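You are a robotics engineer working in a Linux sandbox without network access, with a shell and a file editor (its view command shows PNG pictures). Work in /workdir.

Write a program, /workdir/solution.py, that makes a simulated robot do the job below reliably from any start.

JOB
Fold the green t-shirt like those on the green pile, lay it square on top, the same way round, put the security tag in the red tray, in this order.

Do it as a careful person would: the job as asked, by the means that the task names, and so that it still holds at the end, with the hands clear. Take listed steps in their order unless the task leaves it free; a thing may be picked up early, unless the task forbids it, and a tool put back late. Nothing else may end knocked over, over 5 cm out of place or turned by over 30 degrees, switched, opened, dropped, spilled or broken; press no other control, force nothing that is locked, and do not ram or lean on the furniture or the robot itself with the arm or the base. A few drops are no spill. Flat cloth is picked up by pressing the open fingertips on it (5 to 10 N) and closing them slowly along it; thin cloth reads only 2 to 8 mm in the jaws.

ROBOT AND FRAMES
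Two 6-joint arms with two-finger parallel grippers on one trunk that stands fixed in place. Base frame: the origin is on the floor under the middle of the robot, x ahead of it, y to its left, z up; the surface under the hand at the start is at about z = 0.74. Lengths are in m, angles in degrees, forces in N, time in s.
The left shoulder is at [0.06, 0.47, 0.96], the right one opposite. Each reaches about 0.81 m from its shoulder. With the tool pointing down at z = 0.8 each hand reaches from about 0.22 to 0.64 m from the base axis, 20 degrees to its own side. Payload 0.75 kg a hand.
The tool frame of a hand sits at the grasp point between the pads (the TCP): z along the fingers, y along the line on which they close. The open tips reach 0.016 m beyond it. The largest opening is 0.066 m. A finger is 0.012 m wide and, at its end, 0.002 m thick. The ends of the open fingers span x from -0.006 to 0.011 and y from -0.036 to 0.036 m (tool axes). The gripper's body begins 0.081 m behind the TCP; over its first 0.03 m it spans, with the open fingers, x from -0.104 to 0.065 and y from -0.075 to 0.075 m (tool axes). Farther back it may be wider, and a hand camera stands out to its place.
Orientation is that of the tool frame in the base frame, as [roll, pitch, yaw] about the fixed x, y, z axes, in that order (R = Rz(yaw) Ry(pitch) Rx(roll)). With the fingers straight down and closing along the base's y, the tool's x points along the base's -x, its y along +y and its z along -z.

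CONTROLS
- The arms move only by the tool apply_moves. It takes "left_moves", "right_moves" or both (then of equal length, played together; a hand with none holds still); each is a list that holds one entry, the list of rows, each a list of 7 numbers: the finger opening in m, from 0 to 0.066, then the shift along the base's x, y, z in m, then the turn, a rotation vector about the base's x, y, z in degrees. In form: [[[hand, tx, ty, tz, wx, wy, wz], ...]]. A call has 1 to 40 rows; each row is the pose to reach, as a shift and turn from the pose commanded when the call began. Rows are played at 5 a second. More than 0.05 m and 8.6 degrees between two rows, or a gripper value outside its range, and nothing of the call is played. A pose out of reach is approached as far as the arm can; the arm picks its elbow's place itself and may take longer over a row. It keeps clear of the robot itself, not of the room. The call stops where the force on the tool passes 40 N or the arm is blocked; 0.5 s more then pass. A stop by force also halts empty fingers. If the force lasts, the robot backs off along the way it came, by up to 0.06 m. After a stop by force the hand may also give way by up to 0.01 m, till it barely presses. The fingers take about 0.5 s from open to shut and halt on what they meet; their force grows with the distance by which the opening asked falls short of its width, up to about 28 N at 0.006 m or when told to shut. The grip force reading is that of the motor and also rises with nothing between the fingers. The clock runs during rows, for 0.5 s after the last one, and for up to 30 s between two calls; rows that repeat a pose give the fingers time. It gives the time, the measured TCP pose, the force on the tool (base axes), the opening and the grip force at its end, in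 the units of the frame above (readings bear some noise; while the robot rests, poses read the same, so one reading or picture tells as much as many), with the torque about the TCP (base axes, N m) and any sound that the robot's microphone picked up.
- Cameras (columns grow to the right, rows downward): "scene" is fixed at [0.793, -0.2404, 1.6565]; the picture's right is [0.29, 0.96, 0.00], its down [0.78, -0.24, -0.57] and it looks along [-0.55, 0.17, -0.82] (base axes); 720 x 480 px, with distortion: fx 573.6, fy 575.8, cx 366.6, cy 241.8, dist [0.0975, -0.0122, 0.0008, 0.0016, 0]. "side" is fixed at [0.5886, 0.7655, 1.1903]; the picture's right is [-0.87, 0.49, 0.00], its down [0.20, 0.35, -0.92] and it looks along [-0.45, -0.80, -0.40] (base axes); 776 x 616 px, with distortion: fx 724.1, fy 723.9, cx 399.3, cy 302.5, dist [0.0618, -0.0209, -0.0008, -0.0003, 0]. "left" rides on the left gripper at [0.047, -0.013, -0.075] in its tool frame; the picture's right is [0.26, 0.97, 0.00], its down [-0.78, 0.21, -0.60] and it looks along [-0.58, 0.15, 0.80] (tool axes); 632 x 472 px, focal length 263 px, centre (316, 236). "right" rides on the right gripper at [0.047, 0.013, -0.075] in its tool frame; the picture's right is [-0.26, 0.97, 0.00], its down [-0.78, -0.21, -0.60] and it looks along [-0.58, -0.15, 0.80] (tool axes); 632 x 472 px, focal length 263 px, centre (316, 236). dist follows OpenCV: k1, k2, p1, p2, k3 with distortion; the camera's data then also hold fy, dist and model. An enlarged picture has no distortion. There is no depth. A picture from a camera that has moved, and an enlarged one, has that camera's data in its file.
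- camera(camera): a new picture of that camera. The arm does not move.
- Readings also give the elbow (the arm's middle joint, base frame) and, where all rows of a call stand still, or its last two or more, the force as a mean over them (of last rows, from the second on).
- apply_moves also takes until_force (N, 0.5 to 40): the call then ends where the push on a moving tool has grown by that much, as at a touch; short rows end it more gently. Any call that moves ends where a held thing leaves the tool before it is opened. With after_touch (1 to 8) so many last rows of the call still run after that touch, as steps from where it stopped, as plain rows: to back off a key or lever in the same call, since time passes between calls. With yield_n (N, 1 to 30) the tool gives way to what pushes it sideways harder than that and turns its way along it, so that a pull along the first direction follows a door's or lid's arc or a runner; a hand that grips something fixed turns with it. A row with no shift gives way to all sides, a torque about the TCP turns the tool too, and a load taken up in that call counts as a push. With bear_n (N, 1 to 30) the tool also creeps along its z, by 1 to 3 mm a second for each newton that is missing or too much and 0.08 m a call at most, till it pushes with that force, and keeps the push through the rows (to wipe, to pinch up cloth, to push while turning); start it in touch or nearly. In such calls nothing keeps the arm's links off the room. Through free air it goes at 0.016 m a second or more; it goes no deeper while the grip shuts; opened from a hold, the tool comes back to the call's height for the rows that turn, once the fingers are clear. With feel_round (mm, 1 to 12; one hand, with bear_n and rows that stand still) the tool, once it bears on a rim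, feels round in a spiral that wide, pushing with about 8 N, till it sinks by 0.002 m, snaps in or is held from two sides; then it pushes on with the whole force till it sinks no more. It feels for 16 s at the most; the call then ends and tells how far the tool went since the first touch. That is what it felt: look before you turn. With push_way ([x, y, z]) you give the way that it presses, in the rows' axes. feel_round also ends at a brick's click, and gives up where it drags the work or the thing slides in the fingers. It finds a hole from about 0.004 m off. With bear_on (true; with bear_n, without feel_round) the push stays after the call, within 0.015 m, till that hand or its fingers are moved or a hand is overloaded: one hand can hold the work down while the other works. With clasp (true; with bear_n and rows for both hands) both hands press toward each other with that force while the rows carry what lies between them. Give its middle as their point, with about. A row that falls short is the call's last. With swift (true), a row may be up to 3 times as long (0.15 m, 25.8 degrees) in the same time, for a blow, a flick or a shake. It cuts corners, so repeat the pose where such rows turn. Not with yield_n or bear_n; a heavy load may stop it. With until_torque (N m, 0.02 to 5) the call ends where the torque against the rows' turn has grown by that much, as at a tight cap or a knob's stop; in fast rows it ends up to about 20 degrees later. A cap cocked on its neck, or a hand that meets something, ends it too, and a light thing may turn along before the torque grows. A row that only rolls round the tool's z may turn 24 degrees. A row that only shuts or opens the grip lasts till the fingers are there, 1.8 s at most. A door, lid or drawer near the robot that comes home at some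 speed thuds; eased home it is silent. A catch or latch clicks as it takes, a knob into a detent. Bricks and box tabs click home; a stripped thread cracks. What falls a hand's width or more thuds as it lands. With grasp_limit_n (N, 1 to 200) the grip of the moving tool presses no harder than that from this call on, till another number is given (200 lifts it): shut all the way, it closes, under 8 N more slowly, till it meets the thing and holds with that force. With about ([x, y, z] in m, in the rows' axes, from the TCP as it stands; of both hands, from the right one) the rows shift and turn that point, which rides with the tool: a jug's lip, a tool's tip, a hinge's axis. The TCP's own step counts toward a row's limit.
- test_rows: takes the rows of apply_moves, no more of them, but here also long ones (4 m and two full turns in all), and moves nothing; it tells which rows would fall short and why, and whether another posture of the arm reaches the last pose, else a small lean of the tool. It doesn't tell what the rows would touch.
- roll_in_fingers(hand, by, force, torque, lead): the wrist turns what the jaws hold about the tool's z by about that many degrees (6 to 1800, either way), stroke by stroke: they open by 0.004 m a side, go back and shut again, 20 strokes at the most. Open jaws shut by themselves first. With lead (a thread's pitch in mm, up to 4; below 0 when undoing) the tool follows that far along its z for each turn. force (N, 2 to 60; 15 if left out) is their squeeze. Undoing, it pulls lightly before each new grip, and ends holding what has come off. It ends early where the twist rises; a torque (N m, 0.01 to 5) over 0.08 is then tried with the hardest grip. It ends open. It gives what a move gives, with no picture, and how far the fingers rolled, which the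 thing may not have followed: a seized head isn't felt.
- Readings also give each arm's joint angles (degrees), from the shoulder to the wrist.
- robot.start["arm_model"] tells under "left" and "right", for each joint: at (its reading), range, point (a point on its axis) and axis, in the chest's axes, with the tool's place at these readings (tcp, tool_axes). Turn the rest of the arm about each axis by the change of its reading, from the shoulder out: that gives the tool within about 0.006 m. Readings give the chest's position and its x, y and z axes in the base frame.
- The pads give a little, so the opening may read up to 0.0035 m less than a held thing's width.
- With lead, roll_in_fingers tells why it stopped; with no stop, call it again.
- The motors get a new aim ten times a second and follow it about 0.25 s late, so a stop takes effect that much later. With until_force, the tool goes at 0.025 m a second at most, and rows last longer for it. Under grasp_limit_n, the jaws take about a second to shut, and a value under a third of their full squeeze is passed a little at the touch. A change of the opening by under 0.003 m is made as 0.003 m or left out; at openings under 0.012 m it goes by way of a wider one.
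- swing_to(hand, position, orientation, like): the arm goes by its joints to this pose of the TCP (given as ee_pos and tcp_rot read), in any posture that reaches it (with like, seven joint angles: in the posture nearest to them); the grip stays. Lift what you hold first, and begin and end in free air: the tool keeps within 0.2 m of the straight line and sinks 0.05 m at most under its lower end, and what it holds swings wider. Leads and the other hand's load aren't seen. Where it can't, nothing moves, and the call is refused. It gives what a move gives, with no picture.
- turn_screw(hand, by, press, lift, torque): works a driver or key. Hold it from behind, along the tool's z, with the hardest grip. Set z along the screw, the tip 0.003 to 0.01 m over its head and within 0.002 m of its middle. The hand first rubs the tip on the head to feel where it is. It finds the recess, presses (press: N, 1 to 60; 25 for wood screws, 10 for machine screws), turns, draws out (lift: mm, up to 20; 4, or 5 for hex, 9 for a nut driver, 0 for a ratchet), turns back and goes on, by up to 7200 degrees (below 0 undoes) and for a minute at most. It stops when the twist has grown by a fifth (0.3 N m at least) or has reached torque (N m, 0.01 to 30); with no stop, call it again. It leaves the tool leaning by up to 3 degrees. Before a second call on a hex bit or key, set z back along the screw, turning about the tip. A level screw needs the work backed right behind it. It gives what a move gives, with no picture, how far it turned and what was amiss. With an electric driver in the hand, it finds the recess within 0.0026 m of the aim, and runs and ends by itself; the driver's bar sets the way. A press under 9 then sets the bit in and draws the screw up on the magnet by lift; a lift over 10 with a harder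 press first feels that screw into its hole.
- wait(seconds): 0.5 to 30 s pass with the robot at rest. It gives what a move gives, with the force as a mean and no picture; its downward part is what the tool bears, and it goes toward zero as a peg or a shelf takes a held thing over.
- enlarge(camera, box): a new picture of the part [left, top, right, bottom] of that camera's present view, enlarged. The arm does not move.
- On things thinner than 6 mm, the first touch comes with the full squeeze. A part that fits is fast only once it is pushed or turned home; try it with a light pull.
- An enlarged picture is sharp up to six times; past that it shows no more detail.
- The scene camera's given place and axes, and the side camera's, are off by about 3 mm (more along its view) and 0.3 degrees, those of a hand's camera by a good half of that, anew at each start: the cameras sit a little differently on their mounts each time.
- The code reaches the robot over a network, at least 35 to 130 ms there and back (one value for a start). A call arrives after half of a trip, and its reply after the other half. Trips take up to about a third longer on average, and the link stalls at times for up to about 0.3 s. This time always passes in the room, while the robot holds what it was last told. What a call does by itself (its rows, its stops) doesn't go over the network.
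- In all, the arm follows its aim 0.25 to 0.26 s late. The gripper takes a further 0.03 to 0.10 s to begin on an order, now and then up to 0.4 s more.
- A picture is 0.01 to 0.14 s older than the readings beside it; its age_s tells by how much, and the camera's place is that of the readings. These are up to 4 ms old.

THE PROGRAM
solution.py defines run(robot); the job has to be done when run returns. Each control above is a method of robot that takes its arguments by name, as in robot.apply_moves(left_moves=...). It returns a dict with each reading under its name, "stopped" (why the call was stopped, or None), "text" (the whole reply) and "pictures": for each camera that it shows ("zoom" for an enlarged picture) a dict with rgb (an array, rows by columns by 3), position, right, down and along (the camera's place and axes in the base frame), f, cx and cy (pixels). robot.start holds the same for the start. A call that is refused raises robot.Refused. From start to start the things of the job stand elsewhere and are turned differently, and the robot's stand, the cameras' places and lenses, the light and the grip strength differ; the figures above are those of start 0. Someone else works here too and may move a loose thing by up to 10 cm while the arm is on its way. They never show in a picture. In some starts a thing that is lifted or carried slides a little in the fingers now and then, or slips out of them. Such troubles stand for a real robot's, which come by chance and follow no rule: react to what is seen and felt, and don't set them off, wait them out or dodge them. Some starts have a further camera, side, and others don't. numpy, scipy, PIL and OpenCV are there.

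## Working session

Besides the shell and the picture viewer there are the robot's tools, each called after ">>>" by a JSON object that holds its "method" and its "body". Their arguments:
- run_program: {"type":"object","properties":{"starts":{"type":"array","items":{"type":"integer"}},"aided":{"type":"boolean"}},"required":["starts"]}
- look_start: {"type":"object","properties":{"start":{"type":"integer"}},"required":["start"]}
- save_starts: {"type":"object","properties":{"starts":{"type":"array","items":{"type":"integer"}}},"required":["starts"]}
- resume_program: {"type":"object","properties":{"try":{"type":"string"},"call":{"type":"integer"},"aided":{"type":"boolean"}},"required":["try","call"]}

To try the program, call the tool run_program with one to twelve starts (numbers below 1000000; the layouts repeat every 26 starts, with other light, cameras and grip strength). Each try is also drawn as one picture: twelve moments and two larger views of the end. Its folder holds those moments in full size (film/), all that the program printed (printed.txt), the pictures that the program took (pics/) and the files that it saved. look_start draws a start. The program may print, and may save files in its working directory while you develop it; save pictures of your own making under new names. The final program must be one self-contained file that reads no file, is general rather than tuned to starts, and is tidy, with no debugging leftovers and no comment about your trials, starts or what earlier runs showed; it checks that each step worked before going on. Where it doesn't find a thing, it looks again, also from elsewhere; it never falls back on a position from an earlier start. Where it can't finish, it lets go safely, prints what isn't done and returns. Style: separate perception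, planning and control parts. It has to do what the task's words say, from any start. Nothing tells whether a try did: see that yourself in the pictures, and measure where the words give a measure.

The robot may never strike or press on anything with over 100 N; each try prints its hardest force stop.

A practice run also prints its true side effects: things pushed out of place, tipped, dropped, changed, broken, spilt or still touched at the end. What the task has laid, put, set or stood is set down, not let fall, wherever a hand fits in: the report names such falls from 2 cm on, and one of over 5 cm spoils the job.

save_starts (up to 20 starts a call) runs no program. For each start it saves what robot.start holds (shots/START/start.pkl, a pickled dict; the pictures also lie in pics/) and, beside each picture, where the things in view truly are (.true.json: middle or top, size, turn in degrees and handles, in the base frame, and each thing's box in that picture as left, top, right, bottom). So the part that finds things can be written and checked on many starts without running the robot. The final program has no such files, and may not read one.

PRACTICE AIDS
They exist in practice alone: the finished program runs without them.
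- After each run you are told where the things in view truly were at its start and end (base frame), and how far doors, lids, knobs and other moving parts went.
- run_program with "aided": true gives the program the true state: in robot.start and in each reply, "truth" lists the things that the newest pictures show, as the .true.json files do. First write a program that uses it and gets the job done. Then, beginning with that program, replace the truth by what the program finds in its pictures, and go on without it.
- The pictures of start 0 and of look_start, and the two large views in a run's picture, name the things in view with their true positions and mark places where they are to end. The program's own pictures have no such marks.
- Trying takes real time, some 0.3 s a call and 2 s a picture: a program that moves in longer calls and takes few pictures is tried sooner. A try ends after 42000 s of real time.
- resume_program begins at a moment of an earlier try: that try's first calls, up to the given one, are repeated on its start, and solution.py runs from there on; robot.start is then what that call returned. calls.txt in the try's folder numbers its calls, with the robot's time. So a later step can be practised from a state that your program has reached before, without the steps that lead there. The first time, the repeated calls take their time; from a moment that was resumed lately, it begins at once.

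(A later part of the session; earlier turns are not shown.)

View /workdir/view/a.png

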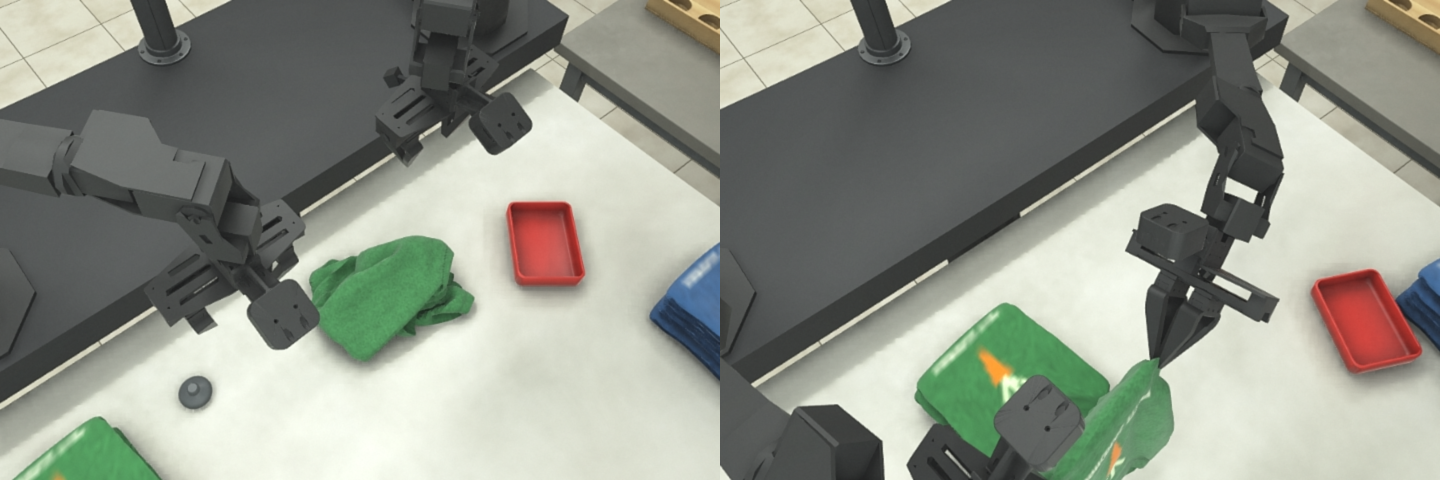

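```bash
cd /workdir && ls . src dev tools && wc -l src/* && cat src/d_control.py
```

```text
.:
dev
old
pics
runs
shots
solution.py
src
start0
tools
trace.txt
view

dev:
base0.py
dbg.py
e6.py
e7.py
e8.py
hooks.py
resume.py
state.py
t1.py
top.py
v21.py
v22.py
x1.py

src:
a_geometry.py
b_vision.py
c_plan.py
d_control.py
e_job.py

tools:
build.py
camerr.py
corn.py
ed.py
fitcal.py
hang.py
hemw.py
judge.py
lay.py
layouts.pkl
lib.py
mock.py
mont.py
onpile.py
plain.py
pushsim.py
res.py
res_show.py
seq.py
show.py
spreads.py
tagways.py
  170 src/a_geometry.py
  563 src/b_vision.py
  462 src/c_plan.py
  293 src/d_control.py
  472 src/e_job.py
 1960 total


# ======================================================================
# Control: the arms and the cameras
# ======================================================================

Step = namedtuple("Step", "p R grip speed", defaults=(None, None, None, 0.24))
ROW_TIME = 0.2


class Arms:
    """Moves the hands to true poses and keeps track of what they were last told."""

    def __init__(self, robot, calibration):
        self.robot, self.calibration = robot, calibration
        self.state = robot.start
        self.aim = {hand: self.read(hand) for hand in HANDS}
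        self.wish = dict(self.aim)
        self.grip = {hand: OPEN for hand in HANDS}

    def read(self, hand):
        turn = Rotation.from_euler("xyz", self.state[hand + "_tcp_rot"], degrees=True)
        return Pose(np.array(self.state[hand + "_ee_pos"]), turn.as_matrix())

    def pose(self, hand):
        return self.calibration.arms[hand].true(self.read(hand))

    def goal(self, hand):
        return self.calibration.arms[hand].true(self.aim[hand])

    def tip(self, hand):
        pose = self.pose(hand)
        return pose.p + TIP * pose.R[:, 2]

    def width(self, hand):
        return self.state[hand + "_width"]

    def rows(self, steps):
        """Read-frame poses and openings, row by row, for lists of steps that the hands take together."""
        poses = {hand: self.goal(hand) for hand in steps}
        rows = {hand: [] for hand in steps}
        for together in zip(*steps.values()):
            count, legs = 1, {}
            for hand, step in zip(steps, together):
                start = poses[hand]
                end = Pose(start.p if step.p is None else np.asarray(step.p, float),
                           start.R if step.R is None else step.R)
                turn = turn_vector(end.R @ start.R.T)
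                count = max(count, distance(end.p, start.p) / (step.speed * ROW_TIME), np.linalg.norm(turn) / 7.8)
                legs[hand], poses[hand] = (start, end.p - start.p, turn), end
                if step.grip is not None:
                    self.grip[hand] = step.grip
            count = int(np.ceil(count - 1e-6))
            for hand, (start, shift, turn) in legs.items():
                for part in np.arange(1, count + 1) / count:
                    pose = Pose(start.p + shift * part, turn_matrix(turn * part) @ start.R)
                    rows[hand].append((self.calibration.arms[hand].read(pose), self.grip[hand]))
        return self.spaced(rows)

    def spaced(self, rows):
        """The same rows, with more between those that lie too far apart."""
        result = {hand: [] for hand in rows}
        last = {hand: self.aim[hand] for hand in rows}
        for together in zip(*rows.values()):
            legs = {hand: (pose.p - last[hand].p, turn_vector(pose.R @ last[hand].R.T), grip)
                    for hand, (pose, grip) in zip(rows, together)}
            count = max(int(max(np.linalg.norm(shift) / 0.0498, np.linalg.norm(turn) / 8.5)) + 1
                        for shift, turn, _ in legs.values())
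            for hand, (shift, turn, grip) in legs.items():
                result[hand] += [(Pose(last[hand].p + shift * part, turn_matrix(turn * part) @ last[hand].R), grip)
                                 for part in np.arange(1, count + 1) / count]
                last[hand] = result[hand][-1][0]
        return result

    def move(self, steps, **options):
        """Plays {hand: [Step, ...]}; returns why it stopped, or None."""
        rows = self.rows(steps)
        self.wish.update({hand: rows[hand][-1][0] for hand in rows})
        for first in range(0, len(next(iter(rows.values()))), 40):
            moves = {hand + "_moves": [[[float(grip), *map(float, pose.p - self.aim[hand].p),
                                         *map(float, turn_vector(pose.R @ self.aim[hand].R.T))]
                                        for pose, grip in rows[hand][first:first + 40]]] for hand in rows}
            self.state = self.robot.apply_moves(**moves, **options)
            self.aim.update({hand: rows[hand][first:first + 40][-1][0] for hand in rows})
            stopped = self.state["stopped"]
            for hand in rows:
                self.take_up(hand, 1.0 if stopped or "bear_n" in options else 0.0 if "short by" in self.state["text"] else 0.4)
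            if stopped:
                return stopped
        return None

    def miss(self, hand):
        return distance(self.wish[hand].p, self.read(hand).p)

    def correct(self, hands):
        """Takes out what some hands have come to rest short of their last poses."""
        for hand in hands:
            self.take_up(hand, 1.0)
        return self.move({hand: [to(self.calibration.arms[hand].true(self.wish[hand])), Step()] for hand in hands})

    def take_up(self, hand, share):
        """Moves the pose that a hand is believed to be told toward the one that it reads."""
        aim, read = self.aim[hand], self.read(hand)
        self.aim[hand] = Pose(aim.p + share * (read.p - aim.p),
                              turn_matrix(share * turn_vector(read.R @ aim.R.T)) @ aim.R)

    def force(self, hand):
        return float(np.linalg.norm(self.state[hand + "_wrist_force"]))


class Eyes:
    """Takes pictures and gives them their true camera poses."""

    def __init__(self, robot, arms, calibration):
        self.robot, self.arms, self.calibration = robot, arms, calibration
        self.fixed = [name for name in ("scene", "side") if name in robot.start["pictures"]]
        self.fingers = {}

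    def view(self, name):
        picture = self.robot.camera(camera=name)["pictures"][name]
        view = View(name, picture, self.arms.read(name) if name in HANDS else None)
        view.pose = self.calibration.camera(view)
        if name in self.fingers:
            view.hide(self.fingers[name])
        return view

    def learn_fingers(self, views):
        """The open fingers are what stays dark in all pictures of a hand's camera."""
        for hand in HANDS:
            own = [view for view in views if view.name == hand]
            dark = np.max([view.image.max(2) for view in own], axis=0) < 0.45
            self.fingers[hand] = grown(opened(dark, 2), 4)
            for view in own:
                view.hide(self.fingers[hand])


def to(pose, grip=None, speed=0.24):
    return Step(pose.p, pose.R, grip, speed)


class Hands:
    """What the hands do with things: look at them, pinch, carry and let go."""

    SAFE_Z = TABLE_Z + 0.14

    def __init__(self, arms, eyes):
        self.arms, self.eyes = arms, eyes
        self.yaw = {hand: 0.0 for hand in HANDS}
        self.holding = set()

    def must(self, steps, **options):
        stopped = self.arms.move(steps, **options)
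        if stopped:
            raise Trouble(stopped)
        if "bear_n" not in options and self.settle(steps, 0.045) > 0.06:
            raise Trouble("a hand fell short of its pose")

    def settle(self, hands, within=0.002):
        """Corrects hands that rest farther than so much off their poses and press on nothing; returns the miss left."""
        for _ in range(2):
            off = [hand for hand in hands if self.arms.miss(hand) > within and self.arms.force(hand) < 22.0]
            stopped = off and self.arms.correct(off)
            if stopped:
                raise Trouble(stopped)
        return max(self.arms.miss(hand) for hand in hands)

    def place(self, hand, pose):
        """Takes a hand exactly to a pose."""
        self.must({hand: [to(pose, None, 0.12), Step()]})
        self.settle([hand])

    def travel(self, poses, grip=OPEN):
        """Takes empty hands to poses, rising clear of the table's things first."""
        steps = {}
        for hand, pose in poses.items():
            now = self.arms.goal(hand)
            tip = now.p + TIP * now.R[:, 2]
            clear = raised(hand, now, self.SAFE_Z - tip[2]) if tip[2] < self.SAFE_Z - 0.01 else now
            opening = grip[hand] if isinstance(grip, dict) else grip
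            steps[hand] = [to(clear), to(halfway(hand, clear, pose), opening), to(pose)]
        self.must(steps)

    def resting(self, hand):
        return carrying(hand, np.array([0.33, 0.4 * SIDE[hand], 1.06]), 0.0)

    def idle(self):
        """The resting poses of the hands that hold no cloth."""
        return {hand: self.resting(hand) for hand in HANDS if hand not in self.holding}

    def views(self, holds):
        """Pictures from hands that stand as some Holds say."""
        return self.views_from({hand: carrying(hand, drawn_in(hand, hold.tip, 0.62), *hold[1:]) for hand, hold in holds.items()})

    def views_from(self, poses):
        self.travel({**self.idle(), **poses})
        return [self.eyes.view(hand) for hand in poses]

    def hover(self, pinches, opening):
        """Brings hands over their spots while an idle hand gets out of the way; returns what they see."""
        poses = self.idle()
        for pinch in pinches:
            poses[pinch.hand] = carrying(pinch.hand, pinch.spot + 0.1 * UP, pinch.yaw, pinch.lean)
            self.yaw[pinch.hand] = pinch.yaw
        self.travel(poses, {hand: opening if hand in [p.hand for p in pinches] else OPEN for hand in poses})
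        self.settle([pinch.hand for pinch in pinches], 0.012)
        return [self.eyes.view(pinch.hand) for pinch in pinches]

    def pinch(self, pinches, opening):
        """Presses the open fingertips on cloth and closes them slowly along it; lets go again unless all hold."""
        self.must({p.hand: [to(tip_pose(p.spot + height * UP, tool(p.yaw, p.lean)), None, speed)
                            for height, speed in ((0.035, 0.2), (0.003, 0.1))] for p in pinches})
        stopped = self.arms.move({p.hand: [Step(grip=part * opening) for part in (1, 1, 0.75, 0.5, 0.25, 0, 0)] for p in pinches},
                                 bear_n=6, push_way=[0, 0, -1])
        hands = {p.hand for p in pinches}
        self.holding |= hands
        if not stopped and min(self.arms.width(hand) for hand in hands) > 0.001:
            return True
        self.release(opening=opening, hands=hands)
        return False

    def check_hold(self):
        for hand in self.holding:
            if self.arms.width(hand) < 0.001:
                raise Trouble(f"the {hand} hand holds no cloth")

    def carry(self, paths, speed=0.24, **options):
        """Moves holding hands through lists of Holds, or of points for their fingertips."""
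        steps = {hand: [] for hand in paths}
        for hand, path in paths.items():
            for hold in path:
                hold = hold if isinstance(hold, Hold) else Hold(hold)
                self.yaw[hand] = self.yaw[hand] if hold.yaw is None else hold.yaw
                steps[hand].append(to(carrying(hand, np.asarray(hold.tip, float), self.yaw[hand], *hold[2:]), None, speed))
        self.must(steps, **options)
        self.check_hold()

    def release(self, away=(0.0, 0.0), opening=0.026, hands=None):
        """Opens holding hands and draws them off the cloth."""
        hands = hands or self.holding
        self.holding = self.holding - hands
        self.must({hand: [Step(grip=opening), Step(), Step(self.arms.goal(hand).p + at(away, 0.012), speed=0.1),
                          to(raised(hand, self.arms.goal(hand), 0.1, away))] for hand in hands})

    def let_go(self):
        """After trouble: lowers over the table what the hands may still hold, opens them and lifts them clear."""
        tips = {hand: self.arms.tip(hand) for hand in self.holding if self.arms.width(hand) > 0.001}
        lowered = {hand: [to(carrying(hand, at(np.maximum(tip[:2], [0.42, -1.0]), STACK_TOP), self.yaw[hand]))]
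                   for hand, tip in tips.items() if tip[2] > STACK_TOP + 0.02}
        if lowered:
            self.arms.move(lowered)
        self.holding = set()
        self.arms.move({hand: [Step(grip=0.056), Step(), to(raised(hand, self.arms.goal(hand), 0.05))] for hand in HANDS},
                       grasp_limit_n=200)

    def slide(self, start, end, z, turn=0.0):
        """Presses the open fingertips on a soft thing of height z and slides and turns it on the table."""
        hand, poses = pressing(np.asarray(start[:2]), np.asarray(end[:2]), z, turn)
        self.travel({**self.idle(), hand: raised(hand, poses[0], 0.1)})
        self.must({hand: [to(raised(hand, poses[0], 0.03)), to(poses[0], None, 0.08)]})
        self.must({hand: [Step()] * 3 + [to(pose, None, 0.1) for pose in poses[1:]] + [Step()]},
                  bear_n=4, push_way=[0, 0, -1])
        self.must({hand: [to(raised(hand, self.arms.goal(hand), height), None, 0.15) for height in (0.03, 0.1)]})

    def push(self, hand, poses):
        """Lowers the open hand beside a thing, takes it through some poses and lifts it out."""
        self.travel({**self.idle(), hand: raised(hand, poses[0], 0.13)})
        self.must({hand: [to(raised(hand, poses[0], 0.1))]})
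        self.place(hand, poses[0])
        self.must({hand: [to(pose, None, 0.07) for pose in poses[1:-1]] + [Step(), to(poses[-1], None, 0.1),
                                                                           to(raised(hand, poses[-1], 0.13), None, 0.15)]})

    def grasp(self, hand, hold, least):
        """Lowers the open hand about a rigid thing, closes it gently and checks that it holds it."""
        self.place(hand, carrying(hand, *hold))
        self.yaw[hand] = hold.yaw
        self.must({hand: [Step(grip=0.0), Step()]}, grasp_limit_n=15)
        if self.arms.width(hand) < least:
            raise Trouble(f"the {hand} hand closed on nothing")

    def bring(self, hand, holds, speed=0.15):
        """Carries a rigid thing through some Holds and checks that it is still held."""
        width = self.arms.width(hand)
        self.place(hand, carrying(hand, *holds[0]))
        self.must({hand: [to(carrying(hand, *hold), None, speed) for hold in holds[1:]]})
        if self.arms.width(hand) < min(0.5 * width, width - 0.001):
            raise Trouble(f"the {hand} hand lost what it held")

    def set_down(self, hand, hold, opening):
        """Lowers a rigid thing until it stands, opens the hand and lifts it off."""
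        self.must({hand: [to(carrying(hand, *hold), None, 0.08), Step()]})
        self.must({hand: [Step()] * 5}, bear_n=1, push_way=[0, 0, -1])
        self.must({hand: [Step(grip=opening), Step(), to(raised(hand, self.arms.goal(hand), 0.06), None, 0.15)]},
                  grasp_limit_n=200)
```

```bash
cd /workdir && cat src/e_job.py | head -420
```

```text
# ======================================================================
# The job
# ======================================================================

FOLDING, STACKING, TAG_AWAY = "fold the shirt", "lay it square on the pile", "put the tag in the tray"
PILE_BACK, TRAY_BACK = "put the pile back", "put the tray back"


class Job:
    def __init__(self, robot):
        self.calibration = Calibration()
        self.arms = Arms(robot, self.calibration)
        self.eyes = Eyes(robot, self.arms, self.calibration)
        self.hands = Hands(self.arms, self.eyes)
        self.undone = {FOLDING, STACKING, TAG_AWAY}
        self.table = self.cloth = self.tag = self.tray = self.tray_home = self.pile_home = None
        self.frame, self.folded = None, set()           # of the spread shirt, and its sides that are folded in
        self.pile = self.top = self.top_height = None   # the frames of the pile and of the shirt on top
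        self.beneath = None                             # the pile as seen from the shirt, once that is laid on it

    def persist(self, step, *args, tries=3, then=None):
        """Does a step; after trouble lets go and does it anew."""
        for left in reversed(range(tries)):
            try:
                return step(*args)
            except Trouble:
                self.hands.let_go()
                if not left:
                    raise
                if then:
                    then()

    # ---------------------------------------------------------------- looking

    def survey(self):
        """Looks over the table, measures the arms' errors on what stands there, and finds all things."""
        views = []
        for index, poses in enumerate(zip(*(survey_poses(hand) for hand in HANDS))):
            views += self.hands.views_from(dict(zip(HANDS, poses)))
            views += [self.eyes.view(name) for name in self.eyes.fixed if index == 3]
        self.eyes.learn_fingers(views)
        self.calibration.fit(views)
        self.pile = find_pile([view for view in views if view.name in HANDS])
        views += self.look_at_pile()
        self.calibration.fit(views)
        self.table = Table(*table_edges(views))
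        views = [view for view in views if view.name in HANDS]
        self.top, self.top_height = find_top_shirt(views, self.pile) or (self.top, self.top_height)
        self.pile = self.pile_home = self.top
        self.tray, self.tag = (self.find(kind, None, views) for kind in ("tray", "tag"))
        self.cloth = self.cloth_in(views) or self.look()

    def views_of(self, x, y):
        """Pictures of a place from above, by the hands that reach there."""
        hands = [hand for hand in HANDS if y * SIDE[hand] > -0.2]
        views = []
        if len(hands) == 2:
            for lean in (0.0, 27.0):
                views += self.hands.views({hand: Hold((x, y + 0.19 * SIDE[hand], 1.08 + lean / 900.0), -98.0 * SIDE[hand], lean)
                                           for hand in HANDS})
        else:
            for aside, yaw in ((-0.09, -60.0), (0.07, 30.0)):
                views += self.hands.views({hand: Hold((max(x - 0.06, 0.3), y - aside * SIDE[hand], 1.08), yaw * SIDE[hand])
                                           for hand in hands})
        return views

    def views_over(self, pile, along):
        return [view for pose in overhead_poses(pile, along) for view in self.hands.views_from({"right": pose})]

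    def cloth_in(self, views):
        return find_cloth(views, [block(PILE_SIZE[0] + 0.035, PILE_SIZE[1] + 0.03, self.pile, PILE_TOP + 0.003)])

    def look(self, spot=None):
        """Looks at the shirt anew: where it is expected, else to both sides."""
        x, y = self.table.spread[:2] - [SHIRT_LENGTH / 2, 0.0] if spot is None else spot[:2]
        for place in ((x, np.clip(y, -0.15, 0.15)), (0.45, -0.3), (0.45, 0.3)):
            cloth = self.cloth_in(self.views_of(*place))
            if cloth:
                self.cloth, self.frame = cloth, None if self.frame is None else cloth.fit(self.frame, self.folded)
                return cloth
        raise Trouble("the shirt is not to be seen")

    def find(self, kind, near, views=()):
        """The tray or the tag: in some pictures, else looked for around its last place, else all over the table."""
        state = find_thing(views, kind, near)
        if state is None and near is not None:
            state = find_thing(self.views_of(*near[:2]), kind, near)
        for y in (-0.45, 0.0, 0.35, -0.65):
            if state is None:
                state = find_thing(self.views_of(0.42, y), kind)
        if state is None:
            raise Trouble(f"the {kind} is not to be seen")
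        return state

    def look_at_pile(self):
        """Finds the pile by its top shirt, near its last place or else on its side of the table; returns the pictures."""
        last = [] if self.pile is None else [self.pile]
        for place in last + [np.array([0.5, y, 0.0]) for y in (-0.2, -0.4, -0.6)]:
            views = self.views_over(place, -0.035)
            found = find_top_shirt(views, place)
            if found is not None:
                self.top, self.top_height = found
                self.pile = self.top if self.beneath is None else frame_from(self.beneath, self.top)
                return views
        raise Trouble("the pile is not to be seen")

    # ---------------------------------------------------------------- the tray, the tag and the pile

    def approach(self, kind, state, hand, stages):
        """Comes down to the tray or the tag through the Holds that stages gives for it; follows it if it has moved."""
        stage, searched = 0, False
        for _ in range(8):
            holds = stages(state)
            if stage == 0:
                self.hands.travel({**self.hands.idle(), hand: carrying(hand, *holds[0])})
            else:
                self.hands.place(hand, carrying(hand, *holds[stage]))
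            before, seen = state, find_thing([self.eyes.view(hand)], kind, state)
            if seen is None and not searched:
                state, stage, searched = self.find(kind, state), 0, True
                continue
            state = state if seen is None else seen
            stage = stage + 1 if distance(state[:2], before[:2]) < 0.02 else 0
            if stage == len(holds):
                return state
        raise Trouble(f"the {kind} could not be approached")

    def move_tray(self, goal):
        """Lifts the tray a little by its left wall and sets it down in another frame."""
        def over(frame, spot, z):
            yaw = wrap(2 * frame[2]) / 2
            return Hold(at(placed(spot, (*frame[:2], yaw)), TABLE_Z + z), yaw)

        wall = (0.0, TRAY_SIZE[1] / 2 - 0.003)
        start = self.tray = self.approach("tray", self.tray, "left", lambda frame: [over(frame, (-0.01, 0.01), 0.2)])
        self.tray_home = start if self.tray_home is None else self.tray_home
        self.undone.add(TRAY_BACK)
        self.hands.must({"left": [to(carrying("left", *over(start, wall, 0.055)), 0.04)]})
        self.hands.grasp("left", over(start, wall, 0.013), 0.0005)
        self.hands.bring("left", [over(start, wall, 0.025), over(goal, wall, 0.025)])
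        self.hands.set_down("left", over(goal, wall, 0.015), 0.035)
        self.tray = self.find("tray", goal)
        if distance(self.tray[:2], goal[:2]) > 0.025 or abs(wrap(2 * (self.tray[2] - goal[2]))) > 30.0:
            raise Trouble("the tray does not stand where it should")

    def move_tag(self, hand, goal):
        """Carries the tag low over the table to a spot, or into the tray if the goal is that."""
        pile = Box(self.pile, PILE_SIZE, PILE_TOP + 0.01 if self.beneath is None else STACK_TOP + 0.005)
        tray = Box(self.tray, TRAY_SIZE, TABLE_Z + TRAY_SIZE[2])
        around = ([pile], goal[2]) if goal is self.tray else ([pile, tray],)
        holds = []

        def stages(tag):
            if not holds or distance(holds[0].tip[:2], tag[:2]) > 0.02:
                holds[:] = level_holds(hand, self.table.tag_way(hand, tag, goal, pile, tray), *around)
            return [holds[0]._replace(tip=at(tag, TABLE_Z + z)) for z in (0.12, 0.045)]

        self.tag = self.approach("tag", self.tag, hand, stages)
        self.hands.grasp(hand, holds[0]._replace(tip=at(self.tag, holds[0].tip[2])), 0.03)
        self.hands.bring(hand, holds[1:-1])
        self.tag = np.r_[goal[:2], 0.0]
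        self.hands.set_down(hand, holds[-1], OPEN)

    def slide_pile(self, goal):
        """Presses on the pile and slides it into a frame."""
        for within in (0.012, 0.015, 0.025, 0.035):
            way, turn = goal[:2] - self.pile[:2], wrap(goal[2] - self.pile[2])
            if np.linalg.norm(way) < within and abs(turn) < 500.0 * within:
                return
            if within == 0.035:
                raise Trouble("the pile did not slide into place")
            self.undone.add(PILE_BACK)
            self.hands.slide(self.pile, goal[:2] + 0.012 * unit(way), PILE_TOP, 1.08 * turn)
            self.pile = goal
            self.look_at_pile()

    def push_pile(self, goal):
        """Pushes the pile into a frame by its sides, so that the shirt on top stays as it lies."""
        def within(reach, angle):
            return distance(self.pile[:2], goal[:2]) < reach and abs(wrap(self.pile[2] - goal[2])) < angle

        for _ in range(8):
            push = None if within(0.02, 12.0) else pile_push(self.pile, goal, self.tag)
            if push is None:
                break
            self.hands.push("right", push[1])
            self.pile = push[0]
            self.look_at_pile()
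        if not within(0.04, 24.0):
            self.slide_pile(goal)

    def make_room(self):
        """Moves the tray, the tag and the pile out of the shirt's way."""
        berth = self.table.tray_berth(self.tray)
        if berth is not None:
            self.persist(self.move_tray, berth)
        aside = self.table.pile_berth(self.pile_home)
        berth = self.table.tag_berth(self.tag, [self.pile_home, aside, self.table.pile_dock(aside)])
        if berth is not None:
            self.persist(self.move_tag, "right", berth)
            self.tag = self.find("tag", self.tag)
        self.persist(self.slide_pile, aside, then=self.look_at_pile)

    def put_back(self):
        """Returns the pile and the tray to their places."""
        if PILE_BACK in self.undone:
            self.persist(self.slide_pile if self.beneath is None else self.push_pile, self.pile_home, then=self.look_at_pile)
            self.undone.remove(PILE_BACK)
        if TRAY_BACK in self.undone:
            self.persist(self.move_tray, self.tray_home)
            self.undone.remove(TRAY_BACK)

    def put_tag_in_tray(self):
        for _ in range(7):
            self.tray, self.tag = self.find("tray", self.tray), self.find("tag", self.tag)
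            if (np.abs(seen_from(self.tag[:2], self.tray)) < np.array(TRAY_SIZE[:2]) / 2 - 0.015).all():
                return self.undone.remove(TAG_AWAY)
            try:
                self.move_tag(*self.table.tag_leg(self.tag, self.tray, self.pile))
            except Trouble:
                self.hands.let_go()
        raise Trouble("the tag did not get into the tray")

    # ---------------------------------------------------------------- spreading

    def take(self, plan, opening=0.036):
        """Pinches the shirt as a plan says; looks and plans anew if it has moved or is missed."""
        for attempt in range(3):
            pinches = plan(self.cloth)
            if not pinches or None in pinches:
                raise Trouble("the shirt is out of reach")
            views = self.hands.hover(pinches, opening)
            if attempt or all(self.cloth.still_in(view, pinch.spot) for view, pinch in zip(views, pinches)):
                if self.hands.pinch(pinches, opening):
                    return pinches
            if self.hands.holding:
                break
            self.look(self.cloth.centre)
        raise Trouble("the shirt could not be pinched")

    def fetch(self, tip):
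        """Slides the heap so that a tip of it comes within the left hand's reach."""
        spot = points_of(self.cloth.field < 0.8 * self.cloth.field.min()).mean(0)
        goal = spot + [max(0.5, self.table.near + 0.22), self.table.y + 0.05] - tip
        self.hands.slide(spot, goal, TABLE_Z + 0.025)
        self.look(goal)

    def stretch(self):
        """Hangs the shirt from a tip, takes the tip farthest from that too, and lays it out between them."""
        def by_tip(hand, tip):
            return pinch_at(hand, tip + 0.012 * self.cloth.inward(tip))

        first = by_tip("left", self.cloth.handle())
        if first is None or first.lean > 30.0:
            self.fetch(self.cloth.handle())
        first, = self.take(lambda cloth: [by_tip("left", cloth.handle())], 0.044)
        x, y = max(0.48, self.table.near + 0.2), self.table.y
        self.hands.carry({"left": [at(first.spot, 0.9), (x, y - 0.08, 1.23), (x, y - 0.1, 1.19),
                                   (x, y + 0.06, 0.98), (x, y + 0.27, 0.8)]})
        self.cloth = self.cloth_in(self.hands.views({"right": Hold((x - 0.15, y - 0.16, 1.08), 0.0)}))
        if not self.cloth:
            raise Trouble("the shirt is not to be seen")
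        held = self.arms.tip("left")[:2]
        second, = self.take(lambda cloth: [by_tip("right", max(cloth.outline, key=lambda p: distance(p, held) - 0.35 * p[0]))], 0.044)
        half = min(0.22, distance(second.spot[:2], held) / 2 + 0.025)
        start = max(self.table.near + 0.02, 0.27)
        path = ((x - 0.06, 0.95), (start, 1.1), (start, 1.06), (start + 0.15, 0.92), (start + 0.35, 0.765))
        self.hands.carry({hand: [(ahead, y + SIDE[hand] * half, z) for ahead, z in path] for hand in HANDS})
        # The right sleeve is turned in on top, so that it cannot end up under the shirt.
        self.hands.carry({"right": [(start + 0.35 - back, y - half + inward, z)
                                    for back, inward, z in ((0.005, 0.03, 0.8), (0.015, 0.08, 0.8), (0.025, 0.115, 0.775))]}, 0.14)
        self.hands.release(opening=0.04)

    def hem(self):
        """The frame of the hem, if it lies straight and toward the robot."""
        misfit, hem = min([item for item in self.cloth.hems() if abs(wrap(item[1][2])) < 40], key=lambda item: item[0],
                          default=(1.0, None))
        return hem if misfit < HEM_MISFIT else None

    def lay_by_hem(self, hem):
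        """Lifts the shirt by the corners of its hem and draws it out flat toward the robot."""
        self.take(lambda cloth: hem_pinches(cloth, hem))
        span = HEM_WIDTH - 0.034
        y, end = self.table.y, self.table.spread[0] - SHIRT_LENGTH + 0.02
        top = TABLE_Z + SHIRT_LENGTH + 0.025
        far, farther = farthest_for_both(y, span, top), farthest_for_both(y, span, top - 0.06)
        path = ((hem[0] + 0.05, 0.86, 0), (far - 0.2, top - 0.1, 0), (far - 0.1, top, 0), (far, top, 0),
                (farther, top - 0.06, 0), ((farther + end) / 2 + 0.02, 0.93, 20), (end + 0.05, 0.785, 15),
                (end, TABLE_Z + 0.015, 0))
        self.hands.carry({hand: [Hold((x, y + SIDE[hand] * span / 2, z), -90.0 * SIDE[hand], lean, 0.0)
                                 for x, z, lean in path] for hand in HANDS})
        self.hands.release((-0.008, 0.0))

    def spread(self):
        """Works on the shirt until it lies flat, face down, with its hem toward the robot."""
        lays = 0
        for _ in range(10):
            hem = None if lays and self.cloth.printed else self.hem()
            if hem is None:
                self.stretch()
            elif hem[0] < self.table.near + 0.004:
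                spot = placed([0.2, 0.0], hem)
                self.hands.slide(spot, spot + [0.07, 0.0], TABLE_Z + 0.008)
                hem = None
            else:
                self.lay_by_hem(hem)
            lays = 0 if hem is None else lays + 1
            cloth = self.look()
            if lays and not cloth.printed:
                frame = cloth.fit(self.table.spread)
                collar_out = frame[0] > self.table.spread[0] - 0.028 and (cloth.collar_depth(frame) > 0.006 or lays > 2)
                if collar_out and cloth.share(placed(BODY_OUTLINE, frame), self.table.near) > 0.9:
                    self.frame = frame
                    return
        raise Trouble("the shirt did not spread")

    # ---------------------------------------------------------------- folding

    def fold_over(self, plan, height, side=None):
        """Takes a point of the shirt over to its goal, if a plan finds one; the side given is then folded in."""
        if not plan(self.cloth):
            return
        pinch, = self.take(plan)
        start, goal = self.arms.tip(pinch.hand), at(pinch.goal, TABLE_Z + height)
        self.hands.carry({pinch.hand: arc(start, goal, max(0.4 * distance(start, goal), 0.025))}, 0.16)
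        self.hands.release(0.012 * unit(goal - start)[:2])
        self.folded |= {side} - {None}
        self.look()

    def fold_in(self, side, part):
        """Folds in what stands out on a part of one side."""
        reach = self.cloth.sleeve_reach(self.frame, side)
        self.fold_over(lambda cloth: side_fold(cloth, self.frame, side, part, self.table.near),
                       0.03 if side < 0 and part is not HEM else 0.018, side)
        if part is SLEEVE and reach > HEM_WIDTH / 2 - 0.02:
            self.fold_over(lambda cloth: sleeve_tuck(self.frame, side, reach), 0.03)

    def fold_sides(self):
        """Folds both sides in, so that a strip as wide as the pile is left."""
        for part in (SLEEVE, HEM, ANYWHERE):
            for side in (1, -1):
                self.persist(self.fold_in, side, part, then=self.look)
            self.push_on()
        if np.abs(self.cloth.strip(self.frame)[1] - PILE_SIZE[1]).max() > 0.045:
            raise Trouble("the sides did not fold in")

    def push_on(self):
        """Slides the shirt away from the robot if its hem lies too near to be pinched."""
        hem = self.frame[0] - SHIRT_LENGTH
        if hem < max(self.table.near - 0.015, NEAREST_X - 0.03):
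            shift = np.array([max(self.table.near + 0.03, NEAREST_X + 0.01) - hem, 0.0])
            spot = placed([-0.14, 0.0], self.frame)
            spot[0] = min(spot[0], 0.61 - shift[0])
            self.hands.slide(spot, spot + shift, TABLE_Z + 0.015)
            self.look()

    def fold_half(self):
        """Lays the hem on the shoulders; returns the frame of the package, x toward its collar."""
        def strip():
            return self.cloth.strip(self.frame)[0]

        pinches = self.take(lambda cloth: end_pinches(cloth, strip(), -0.38, -1, 0.01, max(NEAREST_X, self.table.near + 0.008)))
        frame = strip()
        paths = half_fold(self.cloth, frame, pinches)
        self.hands.carry(paths, 0.14)
        self.hands.release(0.012 * direction(frame[2]))
        package, size = self.look(paths["left"][-1].tip[:2] - [0.08, 0.07]).box(frame[2])
        if np.abs(size - PILE_SIZE).max() > 0.04:
            raise Trouble("the shirt did not fold in half")
        self.frame = None
        return package

    # ---------------------------------------------------------------- stacking

    def turn_round(self, package):
        """Slides the package nearer and turns its crease away from the robot; returns its frame, x toward the crease."""
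        self.hands.slide(package, self.table.turning, TABLE_Z + 0.012)
        package = self.look(self.table.turning).box(package[2])[0] + [0.0, 0.0, -180.0]
        for goal in (self.table.turning, self.table.lifting, self.table.lifting):
            turn = wrap(goal[2] - package[2])
            if distance(package[:2], goal[:2]) > 0.025 or abs(turn) > 14.0:
                self.hands.slide(package, goal, TABLE_Z + 0.012, 1.08 * turn)
                package = self.look(goal).box(goal[2])[0]
        return package

    def lay_on_pile(self, package):
        """Lifts the package by its crease and draws it onto the pile from beyond, collar side up."""
        def plan(cloth):
            return end_pinches(cloth, cloth.box(package[2])[0], 0.05, 1, 0.01)

        if plan(self.cloth) is None:
            raise Trouble("the folded shirt is out of reach")
        self.persist(self.slide_pile, self.table.pile_dock(self.pile, hull(self.cloth.outline), plan(self.cloth)[1]),
                     then=self.look_at_pile)
        pinches = self.take(plan, 0.044)
        transfer = Transfer(*self.cloth.box(package[2]), pinches)
        self.hands.carry(transfer.lift(self.pile), 0.12)
        self.drape(transfer)
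        self.hands.release(-0.012 * direction(self.pile[2]), 0.03)
        self.look_at_stack()

    def drape(self, transfer):
        self.hands.settle(HANDS, 0.004)
        self.hands.carry(transfer.lay(self.pile), 0.12)

    def look_at_stack(self):
        """Finds how the shirt lies on the pile, which has stayed in its place; returns the pictures."""
        pile = self.pile
        views = self.look_at_pile()
        if self.top_height < PILE_TOP + 0.008 or distance(self.top[:2], pile[:2]) > 0.07:
            raise Trouble("the shirt does not lie on the pile")
        self.pile, self.beneath = pile, frame_in(pile, self.top)
        return views + self.views_over(pile, 0.06)

    def square_up(self):
        """Draws the collar of the laid shirt to the middle of the pile."""
        for _ in range(2):
            pinch = abs(collar_offset(self.top, self.pile)) > COLLAR_SLACK and collar_pull(self.top, self.pile)
```

```bash
cd /workdir && cat src/e_job.py | tail -n +421
```

```text
            if not pinch:
                return
            self.hands.hover([pinch], 0.03)
            if self.hands.pinch([pinch], 0.03):
                start = self.arms.tip("right")
                self.hands.carry({"right": arc(start, at(pinch.goal, STACK_TOP - 0.004), 0.012)}, 0.06)
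                self.hands.release(opening=0.03)
            self.look_at_stack()

    def lies_square(self):
        return abs(collar_offset(self.top, self.pile)) < 0.025 and overhang(self.look_at_pile(), self.pile).max() < 0.025

    # ---------------------------------------------------------------- all steps

    def fold_and_stack(self):
        self.make_room()
        self.persist(self.spread, then=self.look)
        self.fold_sides()
        package = self.persist(self.fold_half, tries=2)
        self.undone.discard(FOLDING)
        self.lay_on_pile(self.turn_round(package))

    def begin_anew(self):
        self.undone.add(FOLDING)
        self.frame, self.folded = None, set()
        self.look()

    def do(self):
        self.persist(self.survey, tries=2)
        try:
            self.persist(self.fold_and_stack, then=self.begin_anew)
            self.persist(self.square_up, then=self.look_at_stack)
        finally:
            self.put_back()
        if self.lies_square():
            self.undone.remove(STACKING)
        self.put_tag_in_tray()


COLLAR_SLACK = 0.021


def run(robot):
    job = Job(robot)
    try:
        job.do()
        job.hands.travel(job.hands.idle())
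    except (Trouble, robot.Refused) as trouble:
        print(f"Stopped: {trouble}")
        job.hands.let_go()
    if job.undone:
        print("Not done:", "; ".join(sorted(job.undone)))
```

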